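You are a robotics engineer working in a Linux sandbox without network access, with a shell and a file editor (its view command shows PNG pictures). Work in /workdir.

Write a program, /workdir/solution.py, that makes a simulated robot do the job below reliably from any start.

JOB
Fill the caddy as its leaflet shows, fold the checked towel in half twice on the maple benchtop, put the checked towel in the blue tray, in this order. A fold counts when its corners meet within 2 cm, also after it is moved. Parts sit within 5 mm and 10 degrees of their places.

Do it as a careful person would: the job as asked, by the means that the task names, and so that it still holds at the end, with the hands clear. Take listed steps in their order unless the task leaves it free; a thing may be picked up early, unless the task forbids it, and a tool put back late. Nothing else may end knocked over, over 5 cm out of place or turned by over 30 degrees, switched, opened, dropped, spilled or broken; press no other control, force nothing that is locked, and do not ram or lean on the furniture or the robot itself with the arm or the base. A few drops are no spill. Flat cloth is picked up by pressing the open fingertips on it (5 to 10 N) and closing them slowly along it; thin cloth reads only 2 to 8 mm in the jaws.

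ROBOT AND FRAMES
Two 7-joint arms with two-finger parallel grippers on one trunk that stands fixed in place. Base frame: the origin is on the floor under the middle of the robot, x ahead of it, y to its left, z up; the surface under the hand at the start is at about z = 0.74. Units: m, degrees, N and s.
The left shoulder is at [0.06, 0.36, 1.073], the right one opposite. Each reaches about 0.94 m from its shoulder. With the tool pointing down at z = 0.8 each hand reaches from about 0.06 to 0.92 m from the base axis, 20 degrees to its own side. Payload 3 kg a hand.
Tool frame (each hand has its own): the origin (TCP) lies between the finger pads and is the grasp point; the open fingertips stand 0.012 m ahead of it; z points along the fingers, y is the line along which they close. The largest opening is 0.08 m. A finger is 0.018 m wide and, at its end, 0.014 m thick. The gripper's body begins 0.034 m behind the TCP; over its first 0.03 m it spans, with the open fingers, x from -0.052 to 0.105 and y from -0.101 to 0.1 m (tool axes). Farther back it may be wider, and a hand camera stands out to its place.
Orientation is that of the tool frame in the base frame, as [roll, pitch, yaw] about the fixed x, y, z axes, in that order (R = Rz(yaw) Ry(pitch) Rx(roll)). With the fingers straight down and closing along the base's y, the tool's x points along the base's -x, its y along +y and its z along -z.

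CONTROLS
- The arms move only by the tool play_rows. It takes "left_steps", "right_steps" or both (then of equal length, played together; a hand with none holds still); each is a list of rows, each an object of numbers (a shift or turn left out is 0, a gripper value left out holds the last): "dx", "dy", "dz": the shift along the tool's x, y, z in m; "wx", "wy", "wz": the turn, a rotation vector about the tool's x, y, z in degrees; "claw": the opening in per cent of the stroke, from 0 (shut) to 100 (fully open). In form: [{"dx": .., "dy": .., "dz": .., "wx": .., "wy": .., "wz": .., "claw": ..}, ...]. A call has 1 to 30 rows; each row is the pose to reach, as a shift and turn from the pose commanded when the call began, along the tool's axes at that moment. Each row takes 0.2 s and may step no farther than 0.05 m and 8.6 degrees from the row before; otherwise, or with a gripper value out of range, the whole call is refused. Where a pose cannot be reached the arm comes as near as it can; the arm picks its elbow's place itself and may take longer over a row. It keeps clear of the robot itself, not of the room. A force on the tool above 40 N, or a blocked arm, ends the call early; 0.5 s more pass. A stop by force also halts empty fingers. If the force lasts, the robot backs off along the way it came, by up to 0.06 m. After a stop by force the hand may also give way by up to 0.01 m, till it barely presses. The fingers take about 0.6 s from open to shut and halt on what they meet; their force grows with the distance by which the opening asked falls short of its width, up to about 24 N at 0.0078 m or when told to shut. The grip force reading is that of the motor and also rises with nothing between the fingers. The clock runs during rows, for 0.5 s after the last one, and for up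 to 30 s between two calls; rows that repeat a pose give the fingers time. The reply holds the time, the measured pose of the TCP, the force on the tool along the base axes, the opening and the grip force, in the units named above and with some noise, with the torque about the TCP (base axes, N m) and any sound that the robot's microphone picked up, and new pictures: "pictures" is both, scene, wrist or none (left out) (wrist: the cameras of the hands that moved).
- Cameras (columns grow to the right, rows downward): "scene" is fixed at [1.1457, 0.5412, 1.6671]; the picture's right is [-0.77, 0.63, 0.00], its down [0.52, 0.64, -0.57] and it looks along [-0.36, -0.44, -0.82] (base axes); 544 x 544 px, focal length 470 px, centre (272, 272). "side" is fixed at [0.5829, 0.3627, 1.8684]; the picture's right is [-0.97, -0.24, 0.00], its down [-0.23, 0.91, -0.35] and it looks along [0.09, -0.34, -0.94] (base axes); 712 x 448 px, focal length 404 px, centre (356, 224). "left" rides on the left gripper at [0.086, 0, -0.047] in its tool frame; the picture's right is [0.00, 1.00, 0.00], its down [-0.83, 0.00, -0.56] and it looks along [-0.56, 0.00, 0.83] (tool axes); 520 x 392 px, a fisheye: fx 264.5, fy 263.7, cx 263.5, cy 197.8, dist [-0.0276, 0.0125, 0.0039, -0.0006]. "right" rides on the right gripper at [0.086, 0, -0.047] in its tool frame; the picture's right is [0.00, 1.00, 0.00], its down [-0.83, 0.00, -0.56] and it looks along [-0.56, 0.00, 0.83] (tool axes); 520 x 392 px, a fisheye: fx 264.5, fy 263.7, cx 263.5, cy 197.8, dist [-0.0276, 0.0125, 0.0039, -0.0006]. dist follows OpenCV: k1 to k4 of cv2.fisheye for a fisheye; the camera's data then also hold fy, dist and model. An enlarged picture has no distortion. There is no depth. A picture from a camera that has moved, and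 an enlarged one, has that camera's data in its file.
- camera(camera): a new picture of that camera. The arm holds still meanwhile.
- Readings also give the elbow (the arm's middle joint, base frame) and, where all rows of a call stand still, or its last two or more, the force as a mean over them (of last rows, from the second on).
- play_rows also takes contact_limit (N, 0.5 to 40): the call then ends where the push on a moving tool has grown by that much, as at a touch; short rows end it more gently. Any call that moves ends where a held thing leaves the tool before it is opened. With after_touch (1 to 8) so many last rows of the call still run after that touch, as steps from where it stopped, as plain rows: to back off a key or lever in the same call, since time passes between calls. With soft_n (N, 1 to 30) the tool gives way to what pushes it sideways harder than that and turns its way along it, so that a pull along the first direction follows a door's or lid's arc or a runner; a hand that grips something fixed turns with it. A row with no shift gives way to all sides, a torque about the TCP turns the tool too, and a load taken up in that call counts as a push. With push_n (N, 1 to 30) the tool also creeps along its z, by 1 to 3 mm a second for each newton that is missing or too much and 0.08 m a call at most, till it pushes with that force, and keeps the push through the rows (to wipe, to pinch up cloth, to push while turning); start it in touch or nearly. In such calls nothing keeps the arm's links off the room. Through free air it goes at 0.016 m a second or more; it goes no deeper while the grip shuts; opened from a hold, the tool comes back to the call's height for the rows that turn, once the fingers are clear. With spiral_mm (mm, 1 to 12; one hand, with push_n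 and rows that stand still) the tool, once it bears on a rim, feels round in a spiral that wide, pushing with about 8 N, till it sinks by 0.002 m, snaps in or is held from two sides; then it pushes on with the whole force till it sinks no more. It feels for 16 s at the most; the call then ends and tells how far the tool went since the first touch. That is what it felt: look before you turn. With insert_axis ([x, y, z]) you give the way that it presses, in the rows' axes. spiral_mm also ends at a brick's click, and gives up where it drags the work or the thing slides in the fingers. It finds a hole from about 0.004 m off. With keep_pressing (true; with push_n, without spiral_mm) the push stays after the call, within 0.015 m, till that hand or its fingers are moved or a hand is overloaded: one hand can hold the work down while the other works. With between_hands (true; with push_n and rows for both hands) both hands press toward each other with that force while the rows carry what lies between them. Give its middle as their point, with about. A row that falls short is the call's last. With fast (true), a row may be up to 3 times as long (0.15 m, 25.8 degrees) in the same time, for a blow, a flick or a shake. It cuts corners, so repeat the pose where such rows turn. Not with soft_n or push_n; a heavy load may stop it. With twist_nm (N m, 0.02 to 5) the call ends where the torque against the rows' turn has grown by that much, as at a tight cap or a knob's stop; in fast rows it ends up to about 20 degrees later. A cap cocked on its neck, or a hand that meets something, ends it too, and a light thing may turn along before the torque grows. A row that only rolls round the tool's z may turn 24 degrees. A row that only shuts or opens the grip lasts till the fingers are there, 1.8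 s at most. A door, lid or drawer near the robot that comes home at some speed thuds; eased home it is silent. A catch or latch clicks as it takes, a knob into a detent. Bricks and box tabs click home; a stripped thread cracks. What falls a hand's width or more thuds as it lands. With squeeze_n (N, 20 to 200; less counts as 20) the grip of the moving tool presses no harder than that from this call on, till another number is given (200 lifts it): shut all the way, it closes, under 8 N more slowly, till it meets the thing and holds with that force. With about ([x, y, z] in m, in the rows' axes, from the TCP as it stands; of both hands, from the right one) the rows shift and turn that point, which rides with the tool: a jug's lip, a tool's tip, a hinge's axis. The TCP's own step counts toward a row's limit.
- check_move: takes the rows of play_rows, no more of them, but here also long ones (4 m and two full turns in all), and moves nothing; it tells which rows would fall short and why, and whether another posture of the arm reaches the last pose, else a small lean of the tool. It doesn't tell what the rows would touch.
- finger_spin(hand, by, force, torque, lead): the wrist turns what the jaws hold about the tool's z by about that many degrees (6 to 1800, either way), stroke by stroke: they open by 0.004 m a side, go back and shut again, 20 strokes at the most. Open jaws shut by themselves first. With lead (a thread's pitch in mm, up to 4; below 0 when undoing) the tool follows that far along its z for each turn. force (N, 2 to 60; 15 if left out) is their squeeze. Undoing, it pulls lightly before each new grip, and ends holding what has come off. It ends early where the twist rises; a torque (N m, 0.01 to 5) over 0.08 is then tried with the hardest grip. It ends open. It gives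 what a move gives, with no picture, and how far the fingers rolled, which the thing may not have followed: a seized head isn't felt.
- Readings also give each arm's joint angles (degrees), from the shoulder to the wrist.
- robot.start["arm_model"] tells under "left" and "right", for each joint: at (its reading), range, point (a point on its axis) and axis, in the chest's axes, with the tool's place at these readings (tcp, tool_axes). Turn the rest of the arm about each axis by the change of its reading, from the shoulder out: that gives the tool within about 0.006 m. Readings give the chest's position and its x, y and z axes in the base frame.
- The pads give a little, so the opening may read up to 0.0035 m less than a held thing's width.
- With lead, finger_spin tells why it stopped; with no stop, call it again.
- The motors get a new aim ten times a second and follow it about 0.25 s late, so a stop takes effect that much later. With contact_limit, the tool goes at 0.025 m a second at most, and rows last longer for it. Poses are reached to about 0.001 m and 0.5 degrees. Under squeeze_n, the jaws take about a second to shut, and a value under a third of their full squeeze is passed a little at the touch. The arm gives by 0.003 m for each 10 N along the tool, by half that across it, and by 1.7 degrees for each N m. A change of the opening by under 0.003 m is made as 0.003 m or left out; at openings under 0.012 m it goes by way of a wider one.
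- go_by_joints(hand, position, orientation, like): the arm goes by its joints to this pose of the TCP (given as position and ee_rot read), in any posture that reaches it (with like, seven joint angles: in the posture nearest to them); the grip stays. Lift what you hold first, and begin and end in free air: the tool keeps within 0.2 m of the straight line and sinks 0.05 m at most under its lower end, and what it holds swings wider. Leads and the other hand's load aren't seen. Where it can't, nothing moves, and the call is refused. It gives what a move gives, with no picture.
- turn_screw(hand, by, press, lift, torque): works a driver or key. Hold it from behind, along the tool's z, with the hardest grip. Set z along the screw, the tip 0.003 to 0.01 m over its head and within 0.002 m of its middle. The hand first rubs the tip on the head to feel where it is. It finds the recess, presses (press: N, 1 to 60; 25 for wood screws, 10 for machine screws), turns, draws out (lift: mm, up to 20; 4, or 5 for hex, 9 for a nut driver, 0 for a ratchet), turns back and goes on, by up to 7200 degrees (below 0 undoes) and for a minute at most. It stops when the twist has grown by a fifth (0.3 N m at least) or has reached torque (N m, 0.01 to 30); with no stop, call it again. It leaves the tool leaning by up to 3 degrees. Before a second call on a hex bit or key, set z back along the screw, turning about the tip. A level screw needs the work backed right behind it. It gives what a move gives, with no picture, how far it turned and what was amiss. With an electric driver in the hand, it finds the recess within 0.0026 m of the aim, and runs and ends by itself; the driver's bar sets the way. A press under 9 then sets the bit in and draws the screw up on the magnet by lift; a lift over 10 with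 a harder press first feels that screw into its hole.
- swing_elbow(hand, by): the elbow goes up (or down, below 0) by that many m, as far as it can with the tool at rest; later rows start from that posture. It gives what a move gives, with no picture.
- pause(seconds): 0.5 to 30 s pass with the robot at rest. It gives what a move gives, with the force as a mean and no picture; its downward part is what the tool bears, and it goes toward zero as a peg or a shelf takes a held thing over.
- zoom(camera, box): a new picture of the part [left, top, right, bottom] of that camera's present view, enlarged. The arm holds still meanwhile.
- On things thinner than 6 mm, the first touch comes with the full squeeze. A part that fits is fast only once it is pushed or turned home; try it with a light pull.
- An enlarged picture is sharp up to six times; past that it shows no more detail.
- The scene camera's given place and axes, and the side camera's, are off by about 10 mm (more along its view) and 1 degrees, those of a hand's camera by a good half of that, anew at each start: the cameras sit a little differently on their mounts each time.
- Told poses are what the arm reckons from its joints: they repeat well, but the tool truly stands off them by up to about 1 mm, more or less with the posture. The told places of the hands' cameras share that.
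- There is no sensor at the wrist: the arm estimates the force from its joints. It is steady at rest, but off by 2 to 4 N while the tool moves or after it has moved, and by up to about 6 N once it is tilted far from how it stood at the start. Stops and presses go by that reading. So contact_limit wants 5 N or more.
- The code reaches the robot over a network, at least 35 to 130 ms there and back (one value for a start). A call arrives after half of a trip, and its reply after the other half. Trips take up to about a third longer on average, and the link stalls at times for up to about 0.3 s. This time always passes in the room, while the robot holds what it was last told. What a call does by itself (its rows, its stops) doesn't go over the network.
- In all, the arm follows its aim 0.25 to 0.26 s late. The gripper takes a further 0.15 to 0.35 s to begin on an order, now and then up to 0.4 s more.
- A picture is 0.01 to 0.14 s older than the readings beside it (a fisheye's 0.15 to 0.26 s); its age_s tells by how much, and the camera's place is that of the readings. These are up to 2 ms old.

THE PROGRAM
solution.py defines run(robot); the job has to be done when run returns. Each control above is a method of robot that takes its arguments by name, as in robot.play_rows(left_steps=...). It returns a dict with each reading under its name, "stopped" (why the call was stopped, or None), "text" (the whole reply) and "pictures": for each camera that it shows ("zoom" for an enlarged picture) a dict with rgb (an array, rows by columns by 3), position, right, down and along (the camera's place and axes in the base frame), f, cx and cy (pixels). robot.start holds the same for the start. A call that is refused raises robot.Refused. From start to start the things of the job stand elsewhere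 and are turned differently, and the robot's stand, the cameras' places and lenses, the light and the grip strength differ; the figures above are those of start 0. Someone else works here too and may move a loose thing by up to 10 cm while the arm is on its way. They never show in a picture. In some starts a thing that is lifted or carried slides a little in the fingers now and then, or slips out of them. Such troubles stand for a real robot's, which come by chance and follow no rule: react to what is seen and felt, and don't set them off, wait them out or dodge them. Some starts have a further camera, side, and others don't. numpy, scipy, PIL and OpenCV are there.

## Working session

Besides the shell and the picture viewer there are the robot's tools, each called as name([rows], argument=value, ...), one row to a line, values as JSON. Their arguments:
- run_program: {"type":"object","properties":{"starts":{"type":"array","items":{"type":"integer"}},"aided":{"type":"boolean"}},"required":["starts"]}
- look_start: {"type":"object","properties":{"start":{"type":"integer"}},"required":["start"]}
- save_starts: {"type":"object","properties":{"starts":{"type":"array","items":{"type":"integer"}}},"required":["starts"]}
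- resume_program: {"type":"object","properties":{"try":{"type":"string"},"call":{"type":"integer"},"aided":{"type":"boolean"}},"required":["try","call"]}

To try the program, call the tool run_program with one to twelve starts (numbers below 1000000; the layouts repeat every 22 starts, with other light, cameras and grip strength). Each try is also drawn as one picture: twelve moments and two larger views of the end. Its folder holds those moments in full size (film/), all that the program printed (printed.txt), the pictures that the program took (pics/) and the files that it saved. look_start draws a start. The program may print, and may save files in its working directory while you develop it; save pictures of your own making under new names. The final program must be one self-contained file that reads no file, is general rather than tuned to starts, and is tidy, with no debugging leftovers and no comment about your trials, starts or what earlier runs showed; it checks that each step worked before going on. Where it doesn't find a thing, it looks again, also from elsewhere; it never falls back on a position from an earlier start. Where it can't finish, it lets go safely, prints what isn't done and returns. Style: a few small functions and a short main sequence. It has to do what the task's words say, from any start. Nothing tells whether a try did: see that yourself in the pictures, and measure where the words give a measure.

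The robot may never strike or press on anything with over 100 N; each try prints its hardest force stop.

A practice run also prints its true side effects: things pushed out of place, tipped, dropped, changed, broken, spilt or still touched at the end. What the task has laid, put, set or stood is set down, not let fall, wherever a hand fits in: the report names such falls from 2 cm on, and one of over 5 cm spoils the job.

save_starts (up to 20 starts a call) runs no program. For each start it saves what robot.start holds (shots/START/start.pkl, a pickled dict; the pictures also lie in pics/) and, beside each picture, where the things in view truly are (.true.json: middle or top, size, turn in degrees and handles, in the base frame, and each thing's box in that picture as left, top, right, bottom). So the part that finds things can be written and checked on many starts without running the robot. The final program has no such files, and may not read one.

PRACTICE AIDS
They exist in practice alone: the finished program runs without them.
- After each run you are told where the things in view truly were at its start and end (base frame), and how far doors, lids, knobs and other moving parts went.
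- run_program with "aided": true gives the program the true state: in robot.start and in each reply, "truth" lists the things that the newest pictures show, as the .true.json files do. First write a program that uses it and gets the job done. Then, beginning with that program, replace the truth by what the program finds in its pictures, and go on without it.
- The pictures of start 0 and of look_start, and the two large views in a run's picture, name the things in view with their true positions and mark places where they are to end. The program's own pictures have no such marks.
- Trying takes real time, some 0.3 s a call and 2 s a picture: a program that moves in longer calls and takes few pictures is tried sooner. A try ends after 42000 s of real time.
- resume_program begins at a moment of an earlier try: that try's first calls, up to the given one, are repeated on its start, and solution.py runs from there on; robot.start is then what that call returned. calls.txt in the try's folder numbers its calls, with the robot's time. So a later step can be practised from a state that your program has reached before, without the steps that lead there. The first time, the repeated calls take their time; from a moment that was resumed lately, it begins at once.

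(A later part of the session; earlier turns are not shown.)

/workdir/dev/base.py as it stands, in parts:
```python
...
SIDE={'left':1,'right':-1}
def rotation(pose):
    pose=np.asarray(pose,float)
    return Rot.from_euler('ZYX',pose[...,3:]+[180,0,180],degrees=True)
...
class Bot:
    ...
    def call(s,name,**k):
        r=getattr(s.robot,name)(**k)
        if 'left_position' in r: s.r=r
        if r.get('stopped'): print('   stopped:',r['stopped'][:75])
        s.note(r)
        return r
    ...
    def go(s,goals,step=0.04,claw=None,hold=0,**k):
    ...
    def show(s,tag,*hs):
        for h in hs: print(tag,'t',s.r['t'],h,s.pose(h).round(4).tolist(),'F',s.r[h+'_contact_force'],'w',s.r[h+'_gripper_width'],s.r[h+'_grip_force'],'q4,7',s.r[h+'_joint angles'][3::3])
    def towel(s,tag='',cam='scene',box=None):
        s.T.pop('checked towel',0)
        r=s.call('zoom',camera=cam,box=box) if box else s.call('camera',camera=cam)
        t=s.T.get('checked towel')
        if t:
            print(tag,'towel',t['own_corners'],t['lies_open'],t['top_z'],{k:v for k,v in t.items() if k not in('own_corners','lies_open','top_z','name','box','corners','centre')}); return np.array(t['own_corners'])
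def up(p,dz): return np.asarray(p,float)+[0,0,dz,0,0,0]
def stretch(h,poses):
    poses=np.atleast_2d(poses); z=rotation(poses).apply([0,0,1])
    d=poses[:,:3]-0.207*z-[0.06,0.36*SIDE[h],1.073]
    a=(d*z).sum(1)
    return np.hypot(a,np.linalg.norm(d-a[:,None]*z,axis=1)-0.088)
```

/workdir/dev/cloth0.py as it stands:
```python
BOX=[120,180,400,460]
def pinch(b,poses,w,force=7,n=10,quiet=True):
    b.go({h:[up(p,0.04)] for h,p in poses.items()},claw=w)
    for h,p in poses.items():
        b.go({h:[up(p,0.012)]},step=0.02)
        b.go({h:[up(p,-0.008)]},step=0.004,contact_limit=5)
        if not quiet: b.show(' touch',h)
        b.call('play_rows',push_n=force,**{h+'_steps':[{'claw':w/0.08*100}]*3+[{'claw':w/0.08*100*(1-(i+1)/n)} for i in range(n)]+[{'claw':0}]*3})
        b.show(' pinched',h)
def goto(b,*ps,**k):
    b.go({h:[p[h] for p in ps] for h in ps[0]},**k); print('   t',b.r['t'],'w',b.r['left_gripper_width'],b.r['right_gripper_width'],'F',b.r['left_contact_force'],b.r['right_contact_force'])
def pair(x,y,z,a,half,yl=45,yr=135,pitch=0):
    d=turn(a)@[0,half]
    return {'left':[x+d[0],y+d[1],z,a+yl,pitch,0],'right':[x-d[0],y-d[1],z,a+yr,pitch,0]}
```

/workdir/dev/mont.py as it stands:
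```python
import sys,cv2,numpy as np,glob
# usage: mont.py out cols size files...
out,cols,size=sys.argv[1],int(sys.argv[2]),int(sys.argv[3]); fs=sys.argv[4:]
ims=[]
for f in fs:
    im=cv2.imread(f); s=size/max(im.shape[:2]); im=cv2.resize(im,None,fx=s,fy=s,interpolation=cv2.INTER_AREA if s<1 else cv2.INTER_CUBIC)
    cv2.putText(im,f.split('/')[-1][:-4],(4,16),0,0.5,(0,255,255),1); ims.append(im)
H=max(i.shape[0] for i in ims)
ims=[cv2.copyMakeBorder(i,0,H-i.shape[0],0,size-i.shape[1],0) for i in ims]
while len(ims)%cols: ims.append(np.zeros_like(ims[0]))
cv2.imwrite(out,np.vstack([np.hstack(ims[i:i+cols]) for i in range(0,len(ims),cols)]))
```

View /workdir/view/z.png

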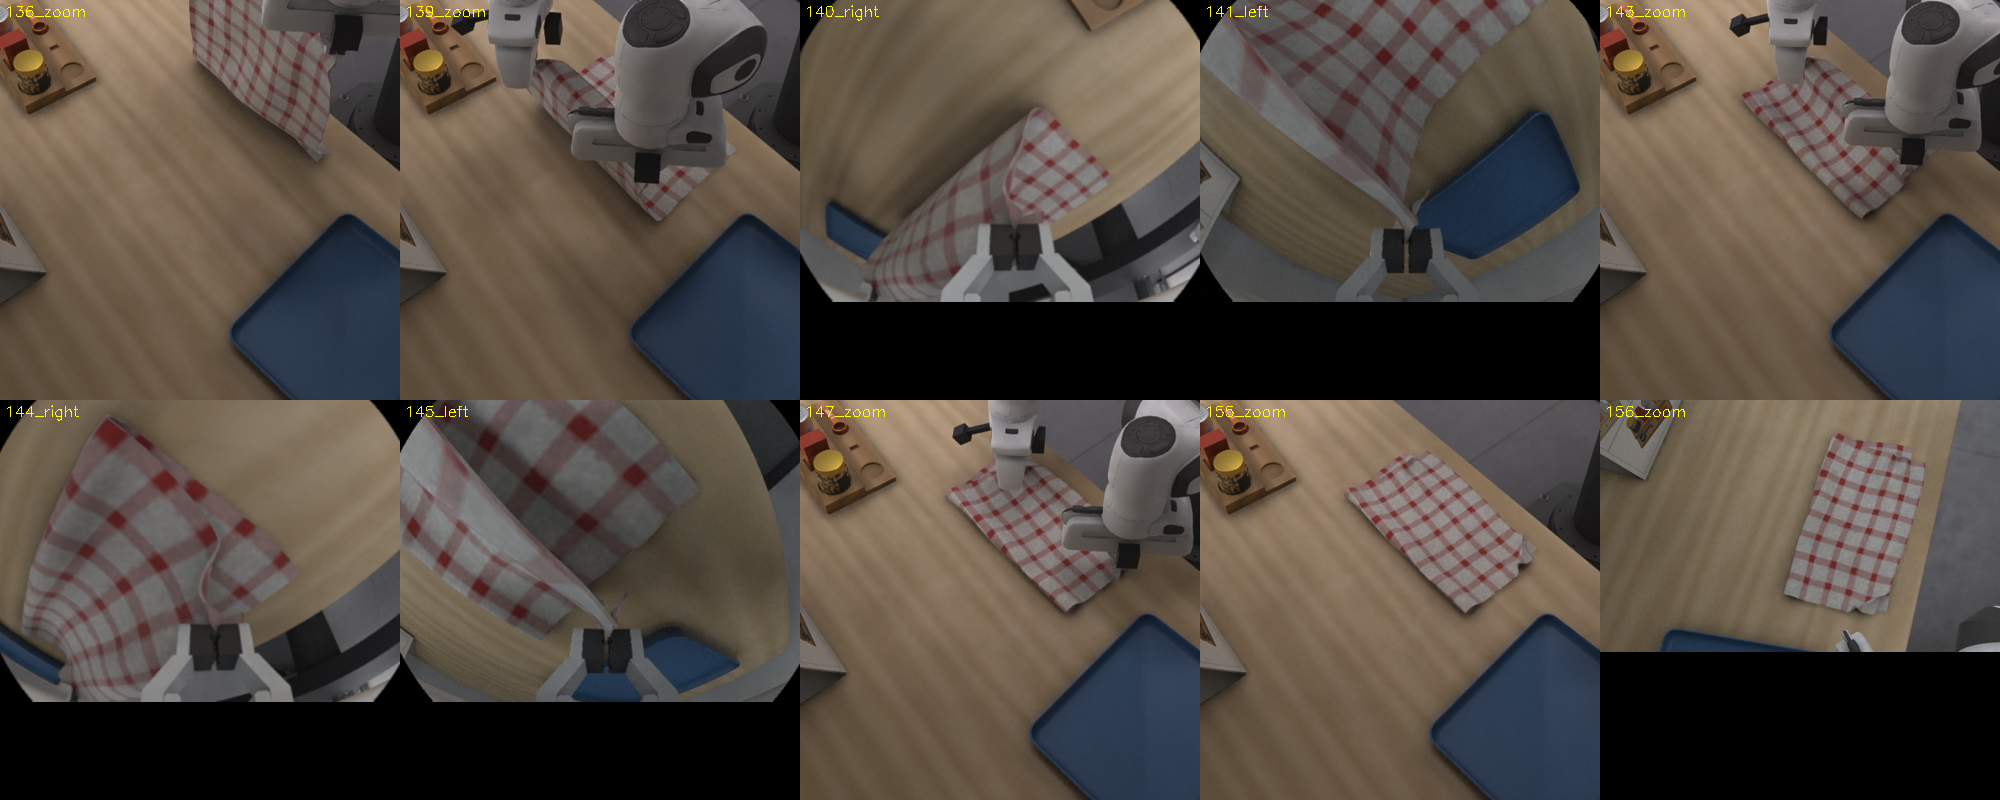

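```bash
cd /workdir; cat >> dev/cloth0.py <<'E'
def leaning(h,x,y,z,yaw,limit=0.70):
    d=np.array([x-0.06,y-0.36*SIDE[h]]); d/=np.linalg.norm(d)
    for lean in range(0,61,2):
        R=Rot.from_rotvec(np.array([d[1],-d[0],0])*lean,degrees=True)*rotation([0,0,0,yaw,0,0])
        a,p,r=R.as_euler('ZYX',degrees=True)
        pose=np.array([x,y,z,yaw+(a-yaw)%360-180,p,r%360-180])
        if stretch(h,pose)[0]<limit: break
    return pose
def lpair(x,y,z,a,half,yl=45,yr=135):
    return {h:leaning(h,*p[:4]) for h,p in pair(x,y,z,a,half,yl,yr).items()}
def unpinch(b,h,w=0.044,force=4,slide=0.5):
    b.go({h:[up(b.pose(h),-0.015)]},step=0.004,contact_limit=5)
    b.call('play_rows',push_n=force,**{h+'_steps':[{'claw':w/0.08*100*t,'dy':w*slide*t} for t in np.arange(1,9)/8]}); b.show(' unpinched',h)
E
cat > dev/e7.py <<'E'
def run(robot):
    b=Bot(robot); t0=time.time(); H=0.134
    goto(b,lpair(0.80,0.04,1.13,0,H),lpair(0.90,0.04,1.12,0,H),step=0.02); b.show('far','left','right')
    b.towel('0','scene',BOX)
    goto(b,lpair(0.89,0.04,1.08,0,H),lpair(0.84,0.04,1.04,0,H),step=0.012)
    b.towel('1','scene',BOX)
    goto(b,lpair(0.75,0.04,0.95,0,H),lpair(0.66,0.04,0.86,0,H),lpair(0.59,0.04,0.785,0,H),lpair(0.58,0.04,0.765,0,H),step=0.015)
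    b.towel('2','scene',BOX)
    for h in SIDE: unpinch(b,h)
    goto(b,{h:up(b.pose(h),0.04) for h in SIDE},step=0.01)
    goto(b,{'left':[0.70,0.08,1.02,0,-20,0],'right':[0.5,-0.35,1.0,0,0,0]},claw=0.08)
    b.towel('5','left',[80,10,450,380]); b.towel('5','side',[235,175,395,335])
    print(time.time()-t0,b.r['t'])
E
cat dev/base.py dev/cloth0.py dev/e7.py > solution.py
```

```text
(no output)
```

resume_program(try="010_start0", call=108, aided=true)

```text
start 0: the program ran to its end; ended at 177 s after 14 calls; force stops 0; side effects: none; picture: runs/012_start0/film.png
truly, at the start (base frame, m): seasoning caddy middle [0.854, -0.351, 0.753], turned -96.0 degrees; wholegrain mustard pot middle [0.711, -0.284, 0.778], turned -96.0 degrees; cayenne tin middle [0.701, -0.11, 0.779], turned -48.0 degrees; cornstarch shaker middle [0.715, -0.362, 0.783], turned -67.0 degrees; small salt shaker middle [0.79, -0.112, 0.774], turned -52.0 degrees; tablespoon scoop middle [0.592, -0.322, 0.75], turned -74.0 degrees; teaspoon scoop middle [0.576, -0.168, 0.748], turned -74.0 degrees; checked towel middle [0.767, 0.066, 0.745], its own corners [[0.588, 0.21, 0.744], [0.809, 0.107, 0.763], [0.916, -0.11, 0.741], [0.9, 0.207, 0.741]], 65% lying open; maple benchtop top [0.93, 0.0, 0.74], turned -90.0 degrees; linen tray top [0.786, 0.396, 0.744], turned -85.0 degrees; blue tray middle [0.786, 0.396, 0.75], turned -85.0 degrees
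truly, at the end (base frame, m): seasoning caddy middle [0.854, -0.351, 0.753], turned -96.0 degrees; wholegrain mustard pot middle [0.891, -0.264, 0.784], turned -88.0 degrees; cayenne tin middle [0.887, -0.328, 0.785], turned -95.0 degrees; cornstarch shaker middle [0.882, -0.389, 0.789], turned -65.0 degrees; small salt shaker middle [0.875, -0.454, 0.78], turned -45.0 degrees; tablespoon scoop middle [0.542, -0.371, 0.75], turned -48.0 degrees; teaspoon scoop middle [0.81, -0.409, 0.754], turned -95.0 degrees; checked towel middle [0.715, 0.032, 0.741], its own corners [[0.513, -0.113, 0.742], [0.858, -0.118, 0.741], [0.915, 0.174, 0.741], [0.543, 0.198, 0.741]], 98% lying open; maple benchtop top [0.93, 0.0, 0.74], turned -90.0 degrees; linen tray top [0.786, 0.396, 0.744], turned -85.0 degrees; blue tray middle [0.786, 0.396, 0.75], turned -85.0 degrees
   t 154.2 w 0.0023 0.0023 F [0.6, 1.2, -0.9] [0.7, 1.4, 1.6]
far t 154.2 left [0.9006, 0.1741, 1.1207, 49.1, 16.7, 28.0] F [0.6, 1.2, -0.9] w 0.0023 15.2 q4,7 [54.5, 54.3]
far t 154.2 right [0.8999, -0.0936, 1.1196, 129.5, -17.1, 36.4] F [0.7, 1.4, 1.6] w 0.0023 24.0 q4,7 [54.7, -109.3]
0 towel [[0.899, -0.096, 1.078], [0.9, -0.124, 0.804], [0.972, 0.168, 0.775], [0.902, 0.172, 1.085]] 0.18 1.116 {}
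   t 157.1 w 0.0023 0.0023 F [0.6, -0.9, -2.0] [0.8, 0.7, 0.8]
1 towel [[0.824, -0.098, 1.001], [0.858, -0.114, 0.741], [0.939, 0.169, 0.741], [0.828, 0.173, 1.006]] 0.3 1.042 {}
   t 163.3 w 0.0023 0.0023 F [1.2, -0.6, 0.2] [0.1, 0.9, 0.6]
2 towel [[0.556, -0.105, 0.741], [0.859, -0.116, 0.741], [0.915, 0.174, 0.741], [0.56, 0.183, 0.741]] 0.94 0.77 {}
   stopped: stopped in row 4 (left hand): the force on the tool changed by as much as w
 unpinched t 167.1 left [0.5657, 0.1903, 0.7538, 45.0, 0.3, -0.1] F [1.1, -3.2, 5.8] w 0.0442 0.0 q4,7 [127.9, 56.8]
   stopped: stopped in row 3 (right hand): the force on the tool changed by as much as 
 unpinched t 170.5 right [0.5666, -0.109, 0.7539, 134.7, -0.3, 0.4] F [-1.2, 2.3, 2.8] w 0.0432 0.1 q4,7 [120.7, -91.2]
   t 172.1 w 0.0442 0.0436 F [0.4, 0.2, -2.3] [-1.1, -0.9, -1.0]
   t 176.5 w 0.0799 0.0795 F [-0.4, 0.9, -0.5] [-0.1, 0.4, -1.6]
5 towel [[0.513, -0.113, 0.742], [0.858, -0.118, 0.741], [0.915, 0.174, 0.741], [0.543, 0.198, 0.741]] 0.98 0.752 {}
5 towel [[0.513, -0.113, 0.742], [0.858, -0.118, 0.741], [0.915, 0.174, 0.741], [0.543, 0.198, 0.741]] 0.98 0.752 {}
65.23520421981812 176.5
```

```bash
cd /workdir; d=$(ls -d runs/* | tail -1); python3 dev/mont.py view/z.png 3 520 $(ls $d/pics/*.png | tail -5); tail -1 $d/calls.txt
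```

```text
122 176.8 s zoom
```

View /workdir/view/z.png

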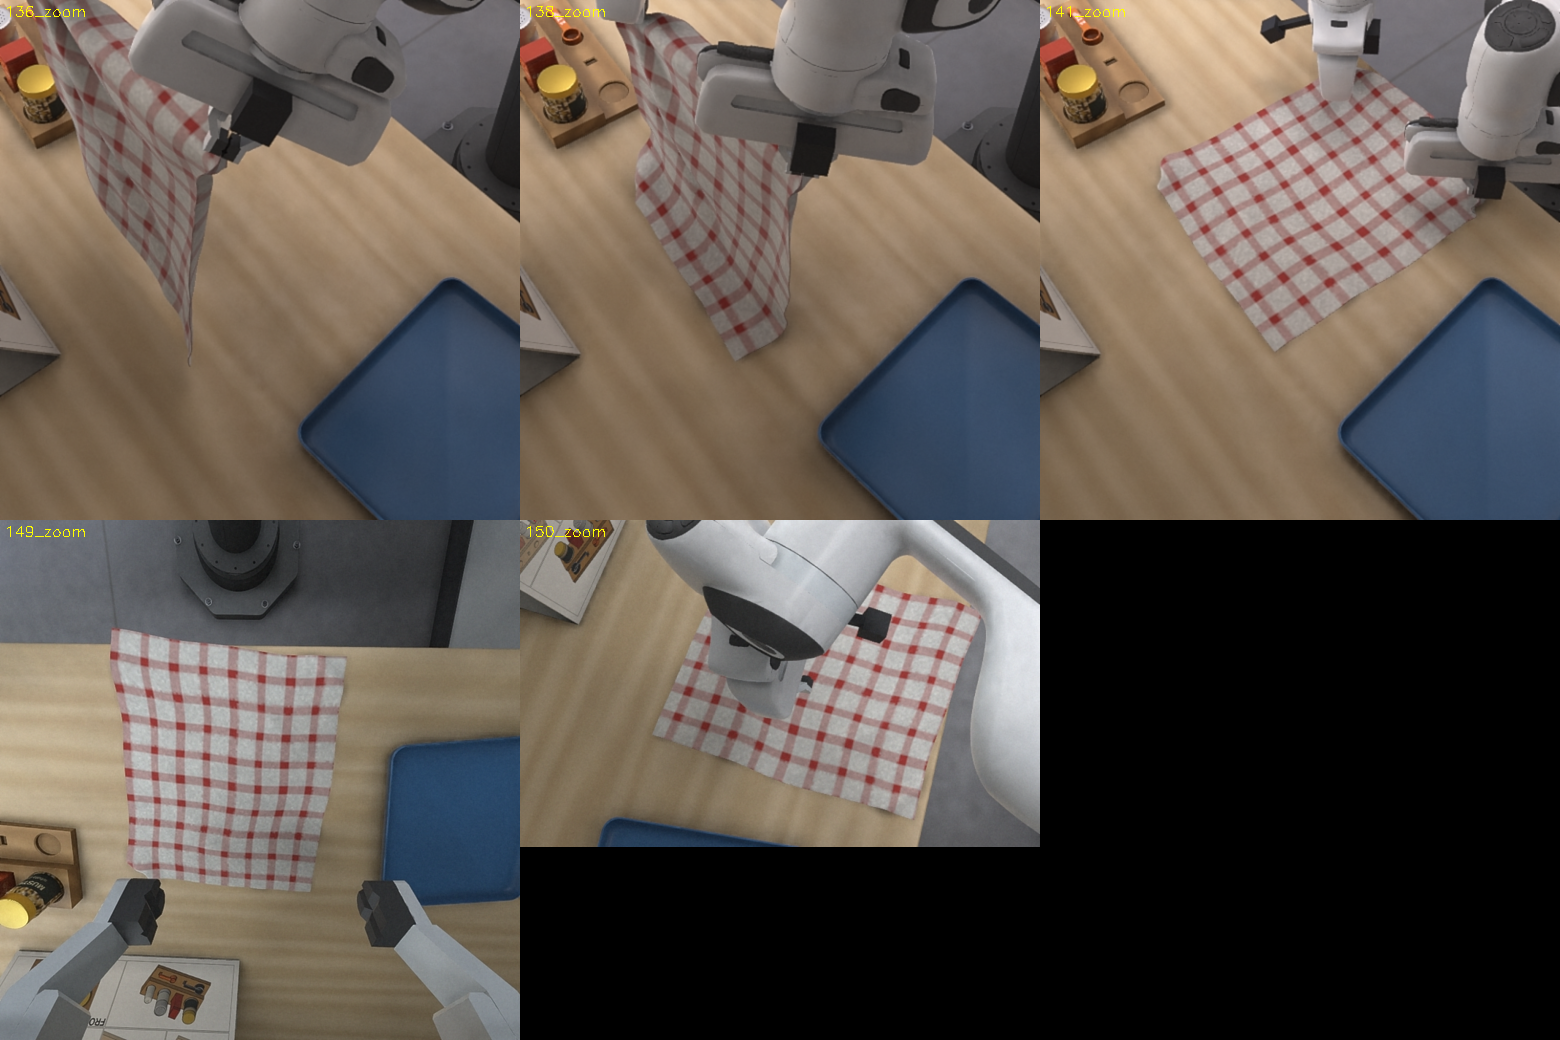

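```bash
cd /workdir
cat > dev/e8.py <<'E'
def run(robot):
    b=Bot(robot); t0=time.time()
    ml,mr=np.array([0.729,0.186]),np.array([0.7005,-0.125]); d=(ml-mr)/np.linalg.norm(ml-mr); a=np.degrees(np.arctan2(d[1],d[0]))-90
    c=(ml+mr)/2; H=np.linalg.norm(ml-mr)/2-0.022
    P=lambda x,y,z,a,H=H:pair(x,y,z,a,H,-90,90)
    goto(b,P(*c,0.95,a,H+0.03))
    pinch(b,{h:np.array(p) for h,p in P(*c,0.753,a).items()},0.036)
    b.towel('1','scene',BOX)
    goto(b,P(*c,0.80,a),step=0.015)
    goto(b,P(*c,0.96,a),P(0.50,0.04,0.96,0),step=0.02)
    b.towel('2','scene',BOX)
    goto(b,P(0.49,0.04,0.84,0),step=0.02)
    goto(b,P(0.60,0.04,0.82,0),P(0.70,0.04,0.79,0),P(0.74,0.04,0.765,0),step=0.015)
    b.towel('3','scene',BOX); b.call('camera',camera='right')
    goto(b,P(0.745,0.04,0.765,0),claw=0.012,hold=3)
    goto(b,P(0.77,0.04,0.79,0),step=0.008)
    goto(b,P(0.76,0.04,0.9,0),{'left':[0.68,0.08,1.0,0,-20,0],'right':[0.5,-0.35,1.0,0,0,0]},claw=0.08)
    b.towel('5','left',[80,10,450,380]); b.towel('5','scene',BOX)
    print(time.time()-t0,b.r['t'])
E
cat dev/base.py dev/cloth0.py dev/e8.py > solution.py
```

```text
(no output)
```

resume_program(try="012_start0", call=122, aided=true)

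```text
start 0: the program ran to its end; ended at 224 s after 21 calls; force stops 0; side effects: none; picture: runs/013_start0/film.png
truly, at the start (base frame, m): seasoning caddy middle [0.854, -0.351, 0.753], turned -96.0 degrees; wholegrain mustard pot middle [0.711, -0.284, 0.778], turned -96.0 degrees; cayenne tin middle [0.701, -0.11, 0.779], turned -48.0 degrees; cornstarch shaker middle [0.715, -0.362, 0.783], turned -67.0 degrees; small salt shaker middle [0.79, -0.112, 0.774], turned -52.0 degrees; tablespoon scoop middle [0.592, -0.322, 0.75], turned -74.0 degrees; teaspoon scoop middle [0.576, -0.168, 0.748], turned -74.0 degrees; checked towel middle [0.767, 0.066, 0.745], its own corners [[0.588, 0.21, 0.744], [0.809, 0.107, 0.763], [0.916, -0.11, 0.741], [0.9, 0.207, 0.741]], 65% lying open; maple benchtop top [0.93, 0.0, 0.74], turned -90.0 degrees; linen tray top [0.786, 0.396, 0.744], turned -85.0 degrees; blue tray middle [0.786, 0.396, 0.75], turned -85.0 degrees
truly, at the end (base frame, m): seasoning caddy middle [0.854, -0.351, 0.753], turned -96.0 degrees; wholegrain mustard pot middle [0.891, -0.264, 0.784], turned -88.0 degrees; cayenne tin middle [0.887, -0.328, 0.785], turned -95.0 degrees; cornstarch shaker middle [0.882, -0.389, 0.789], turned -65.0 degrees; small salt shaker middle [0.875, -0.454, 0.78], turned -45.0 degrees; tablespoon scoop middle [0.542, -0.371, 0.75], turned -48.0 degrees; teaspoon scoop middle [0.81, -0.409, 0.754], turned -95.0 degrees; checked towel middle [0.661, 0.04, 0.742], its own corners [[0.571, -0.122, 0.745], [0.591, -0.103, 0.743], [0.572, 0.2, 0.742], [0.573, 0.19, 0.744]], 53% lying open; maple benchtop top [0.93, 0.0, 0.74], turned -90.0 degrees; linen tray top [0.786, 0.396, 0.744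], turned -85.0 degrees; blue tray middle [0.786, 0.396, 0.75], turned -85.0 degrees
   t 180.8 w 0.0799 0.0795 F [0.9, -0.3, -0.4] [-1.8, -0.7, 1.8]
   stopped: stopped in row 5 (left hand): the force on the tool changed by as much as w
 pinched t 194.8 left [0.7281, 0.1638, 0.7539, -94.9, 0.1, 0.0] F [-1.2, 0.0, 6.8] w 0.0026 12.9 q4,7 [88.1, -70.7]
   stopped: stopped in row 5 (right hand): the force on the tool changed by as much as 
 pinched t 203.0 right [0.704, -0.1026, 0.7538, 84.4, 0.2, -0.1] F [-1.6, 0.6, 6.4] w 0.0026 24.2 q4,7 [88.9, -53.5]
1 towel [[0.529, -0.113, 0.743], [0.853, -0.119, 0.741], [0.901, 0.177, 0.741], [0.56, 0.199, 0.741]] 0.92 0.765 {}
   t 204.6 w 0.0026 0.0026 F [0.6, -0.9, -1.1] [-0.6, -1.9, -1.2]
   t 209.4 w 0.0026 0.0026 F [0.8, 0.0, 0.2] [0.3, 0.6, -0.4]
2 towel [[0.479, -0.121, 0.774], [0.486, -0.098, 0.793], [0.502, 0.202, 0.774], [0.478, 0.191, 0.779]] 0.09 0.964 {}
   t 211.5 w 0.0026 0.0026 F [0.3, 0.3, -1.3] [-1.0, 1.3, 1.4]
   t 215.9 w 0.0026 0.0023 F [-1.2, -1.0, 0.3] [-0.5, -0.9, 0.5]
3 towel [[0.57, -0.122, 0.745], [0.59, -0.103, 0.743], [0.568, 0.199, 0.742], [0.57, 0.19, 0.744]] 0.5 0.768 {}
   t 217.5 w 0.0125 0.0125 F [-0.4, 0.0, -2.0] [-1.2, -0.6, 1.3]
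   t 219.2 w 0.0125 0.0125 F [-0.1, -0.7, -1.1] [0.4, -1.1, 0.5]
   t 223.4 w 0.0799 0.0799 F [-0.1, -1.0, -1.1] [-2.0, 1.3, -0.8]
5 towel [[0.571, -0.122, 0.745], [0.591, -0.103, 0.743], [0.572, 0.2, 0.742], [0.573, 0.19, 0.744]] 0.53 0.754 {}
5 towel [[0.571, -0.122, 0.745], [0.591, -0.103, 0.743], [0.572, 0.2, 0.742], [0.573, 0.19, 0.744]] 0.53 0.754 {}
106.52879595756531 223.4
```

```bash
cd /workdir; d=$(ls -d runs/* | tail -1); python3 dev/mont.py view/z.png 3 480 $(ls $d/pics/*.png | tail -6); tail -1 $d/calls.txt
```

```text
143 223.6 s zoom
```

View /workdir/view/z.png

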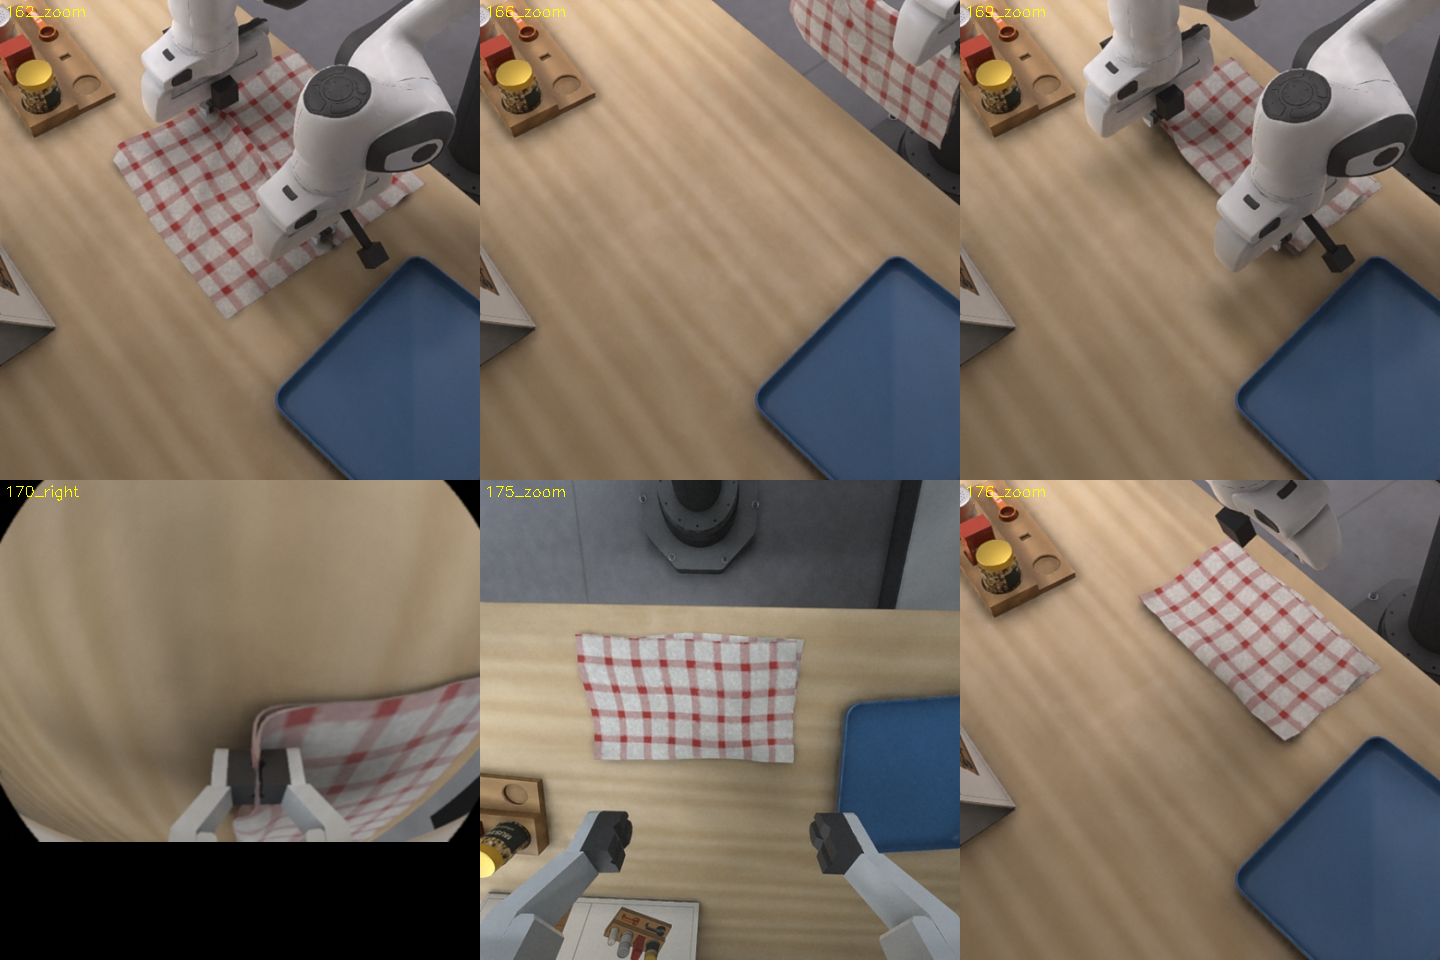

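```bash
cd /workdir && ls && cat dev/base.py && cat dev/cloth0.py
```

```text
dev
pics
runs
shots
solution.py
start0
view
import numpy as np, cv2, pickle, time
from scipy.spatial.transform import Rotation as Rot
TABLE=0.74
SIDE={'left':1,'right':-1}
def rotation(pose):
    pose=np.asarray(pose,float)
    return Rot.from_euler('ZYX',pose[...,3:]+[180,0,180],degrees=True)
def turn(a):
    c,s=np.cos(np.radians(a)),np.sin(np.radians(a)); return np.array([[c,-s],[s,c]])
class Bot:
    def __init__(s,robot): s.robot=robot; s.r=robot.start; s.T={}; s.note(robot.start)
    def note(s,r):
        tr=r.get('truth') or []
        for t in (tr['things'] if isinstance(tr,dict) else tr): s.T[t['name']]=t
    def pose(s,h):
        ro,pi,ya=s.r[h+'_ee_rot']; low=-180-45*SIDE[h]
        return np.r_[s.r[h+'_position'],(ya-180-low)%360+low,pi,ro%360-180]
    def call(s,name,**k):
        r=getattr(s.robot,name)(**k)
        if 'left_position' in r: s.r=r
        if r.get('stopped'): print('   stopped:',r['stopped'][:75])
        s.note(r)
        return r
    def rows(s,h,path,claws):
        p0=s.pose(h); back=rotation(p0).inv(); out=[]
        for p,c in zip(path,claws):
            row=dict(zip(('dx','dy','dz','wx','wy','wz'),map(float,np.r_[back.apply(p[:3]-p0[:3]),(back*rotation(p)).as_rotvec(degrees=True)])))
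            if c is not None: row['claw']=float(c/0.08*100)
            out.append(row)
        return out
    def go(s,goals,step=0.04,claw=None,hold=0,**k):
        legs={h:np.vstack([s.pose(h),g]) for h,g in goals.items()}
        n=np.max([np.maximum(np.linalg.norm(np.diff(w[:,:3],axis=0),axis=1)/step,np.abs(np.diff(w[:,3:],axis=0)).sum(1)/7.5) for w in legs.values()],0)
        ts=np.concatenate([i+np.arange(1,m+1)/m for i,m in enumerate(np.maximum(np.ceil(n),1))]+[[len(n)]*hold])
        paths={h:np.array([np.interp(ts,np.arange(len(w)),c) for c in w.T]).T for h,w in legs.items()}
        for i in range(0,len(ts),30):
            r=s.call('play_rows',**{h+'_steps':s.rows(h,p[i:i+30],[claw]*30) for h,p in paths.items()},**k)
            if r['stopped']: break
        for h,p in paths.items():
            if not r['stopped'] and not k and np.linalg.norm(s.pose(h)[:3]-p[-1,:3])>0.006: print('SHORT',h,p[-1],s.pose(h),stretch(h,p[-1]),r['text'][:300])
        return r
    def grip(s,hs,w,**k):
        return s.call('play_rows',**{h+'_steps':[{'claw':w/0.08*100}]*2 for h in hs.split()},**k)
    def show(s,tag,*hs):
        for h in hs: print(tag,'t',s.r['t'],h,s.pose(h).round(4).tolist(),'F',s.r[h+'_contact_force'],'w',s.r[h+'_gripper_width'],s.r[h+'_grip_force'],'q4,7',s.r[h+'_joint angles'][3::3])
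    def towel(s,tag='',cam='scene',box=None):
        s.T.pop('checked towel',0)
        r=s.call('zoom',camera=cam,box=box) if box else s.call('camera',camera=cam)
        t=s.T.get('checked towel')
        if t:
            print(tag,'towel',t['own_corners'],t['lies_open'],t['top_z'],{k:v for k,v in t.items() if k not in('own_corners','lies_open','top_z','name','box','corners','centre')}); return np.array(t['own_corners'])
def up(p,dz): return np.asarray(p,float)+[0,0,dz,0,0,0]
def stretch(h,poses):
    poses=np.atleast_2d(poses); z=rotation(poses).apply([0,0,1])
    d=poses[:,:3]-0.207*z-[0.06,0.36*SIDE[h],1.073]
    a=(d*z).sum(1)
    return np.hypot(a,np.linalg.norm(d-a[:,None]*z,axis=1)-0.088)
BOX=[120,180,400,460]
def pinch(b,poses,w,force=7,n=10,quiet=True):
    b.go({h:[up(p,0.04)] for h,p in poses.items()},claw=w)
    for h,p in poses.items():
        b.go({h:[up(p,0.012)]},step=0.02)
        b.go({h:[up(p,-0.008)]},step=0.004,contact_limit=5)
        if not quiet: b.show(' touch',h)
        b.call('play_rows',push_n=force,**{h+'_steps':[{'claw':w/0.08*100}]*3+[{'claw':w/0.08*100*(1-(i+1)/n)} for i in range(n)]+[{'claw':0}]*3})
        b.show(' pinched',h)
def goto(b,*ps,**k):
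    b.go({h:[p[h] for p in ps] for h in ps[0]},**k); print('   t',b.r['t'],'w',b.r['left_gripper_width'],b.r['right_gripper_width'],'F',b.r['left_contact_force'],b.r['right_contact_force'])
def pair(x,y,z,a,half,yl=45,yr=135,pitch=0):
    d=turn(a)@[0,half]
    return {'left':[x+d[0],y+d[1],z,a+yl,pitch,0],'right':[x-d[0],y-d[1],z,a+yr,pitch,0]}
def leaning(h,x,y,z,yaw,limit=0.70):
    d=np.array([x-0.06,y-0.36*SIDE[h]]); d/=np.linalg.norm(d)
    for lean in range(0,61,2):
        R=Rot.from_rotvec(np.array([d[1],-d[0],0])*lean,degrees=True)*rotation([0,0,0,yaw,0,0])
        a,p,r=R.as_euler('ZYX',degrees=True)
        pose=np.array([x,y,z,yaw+(a-yaw)%360-180,p,r%360-180])
        if stretch(h,pose)[0]<limit: break
    return pose
def lpair(x,y,z,a,half,yl=45,yr=135):
    return {h:leaning(h,*p[:4]) for h,p in pair(x,y,z,a,half,yl,yr).items()}
def unpinch(b,h,w=0.044,force=4,slide=0.5):
    b.go({h:[up(b.pose(h),-0.015)]},step=0.004,contact_limit=5)
    b.call('play_rows',push_n=force,**{h+'_steps':[{'claw':w/0.08*100*t,'dy':w*slide*t} for t in np.arange(1,9)/8]}); b.show(' unpinched',h)
```

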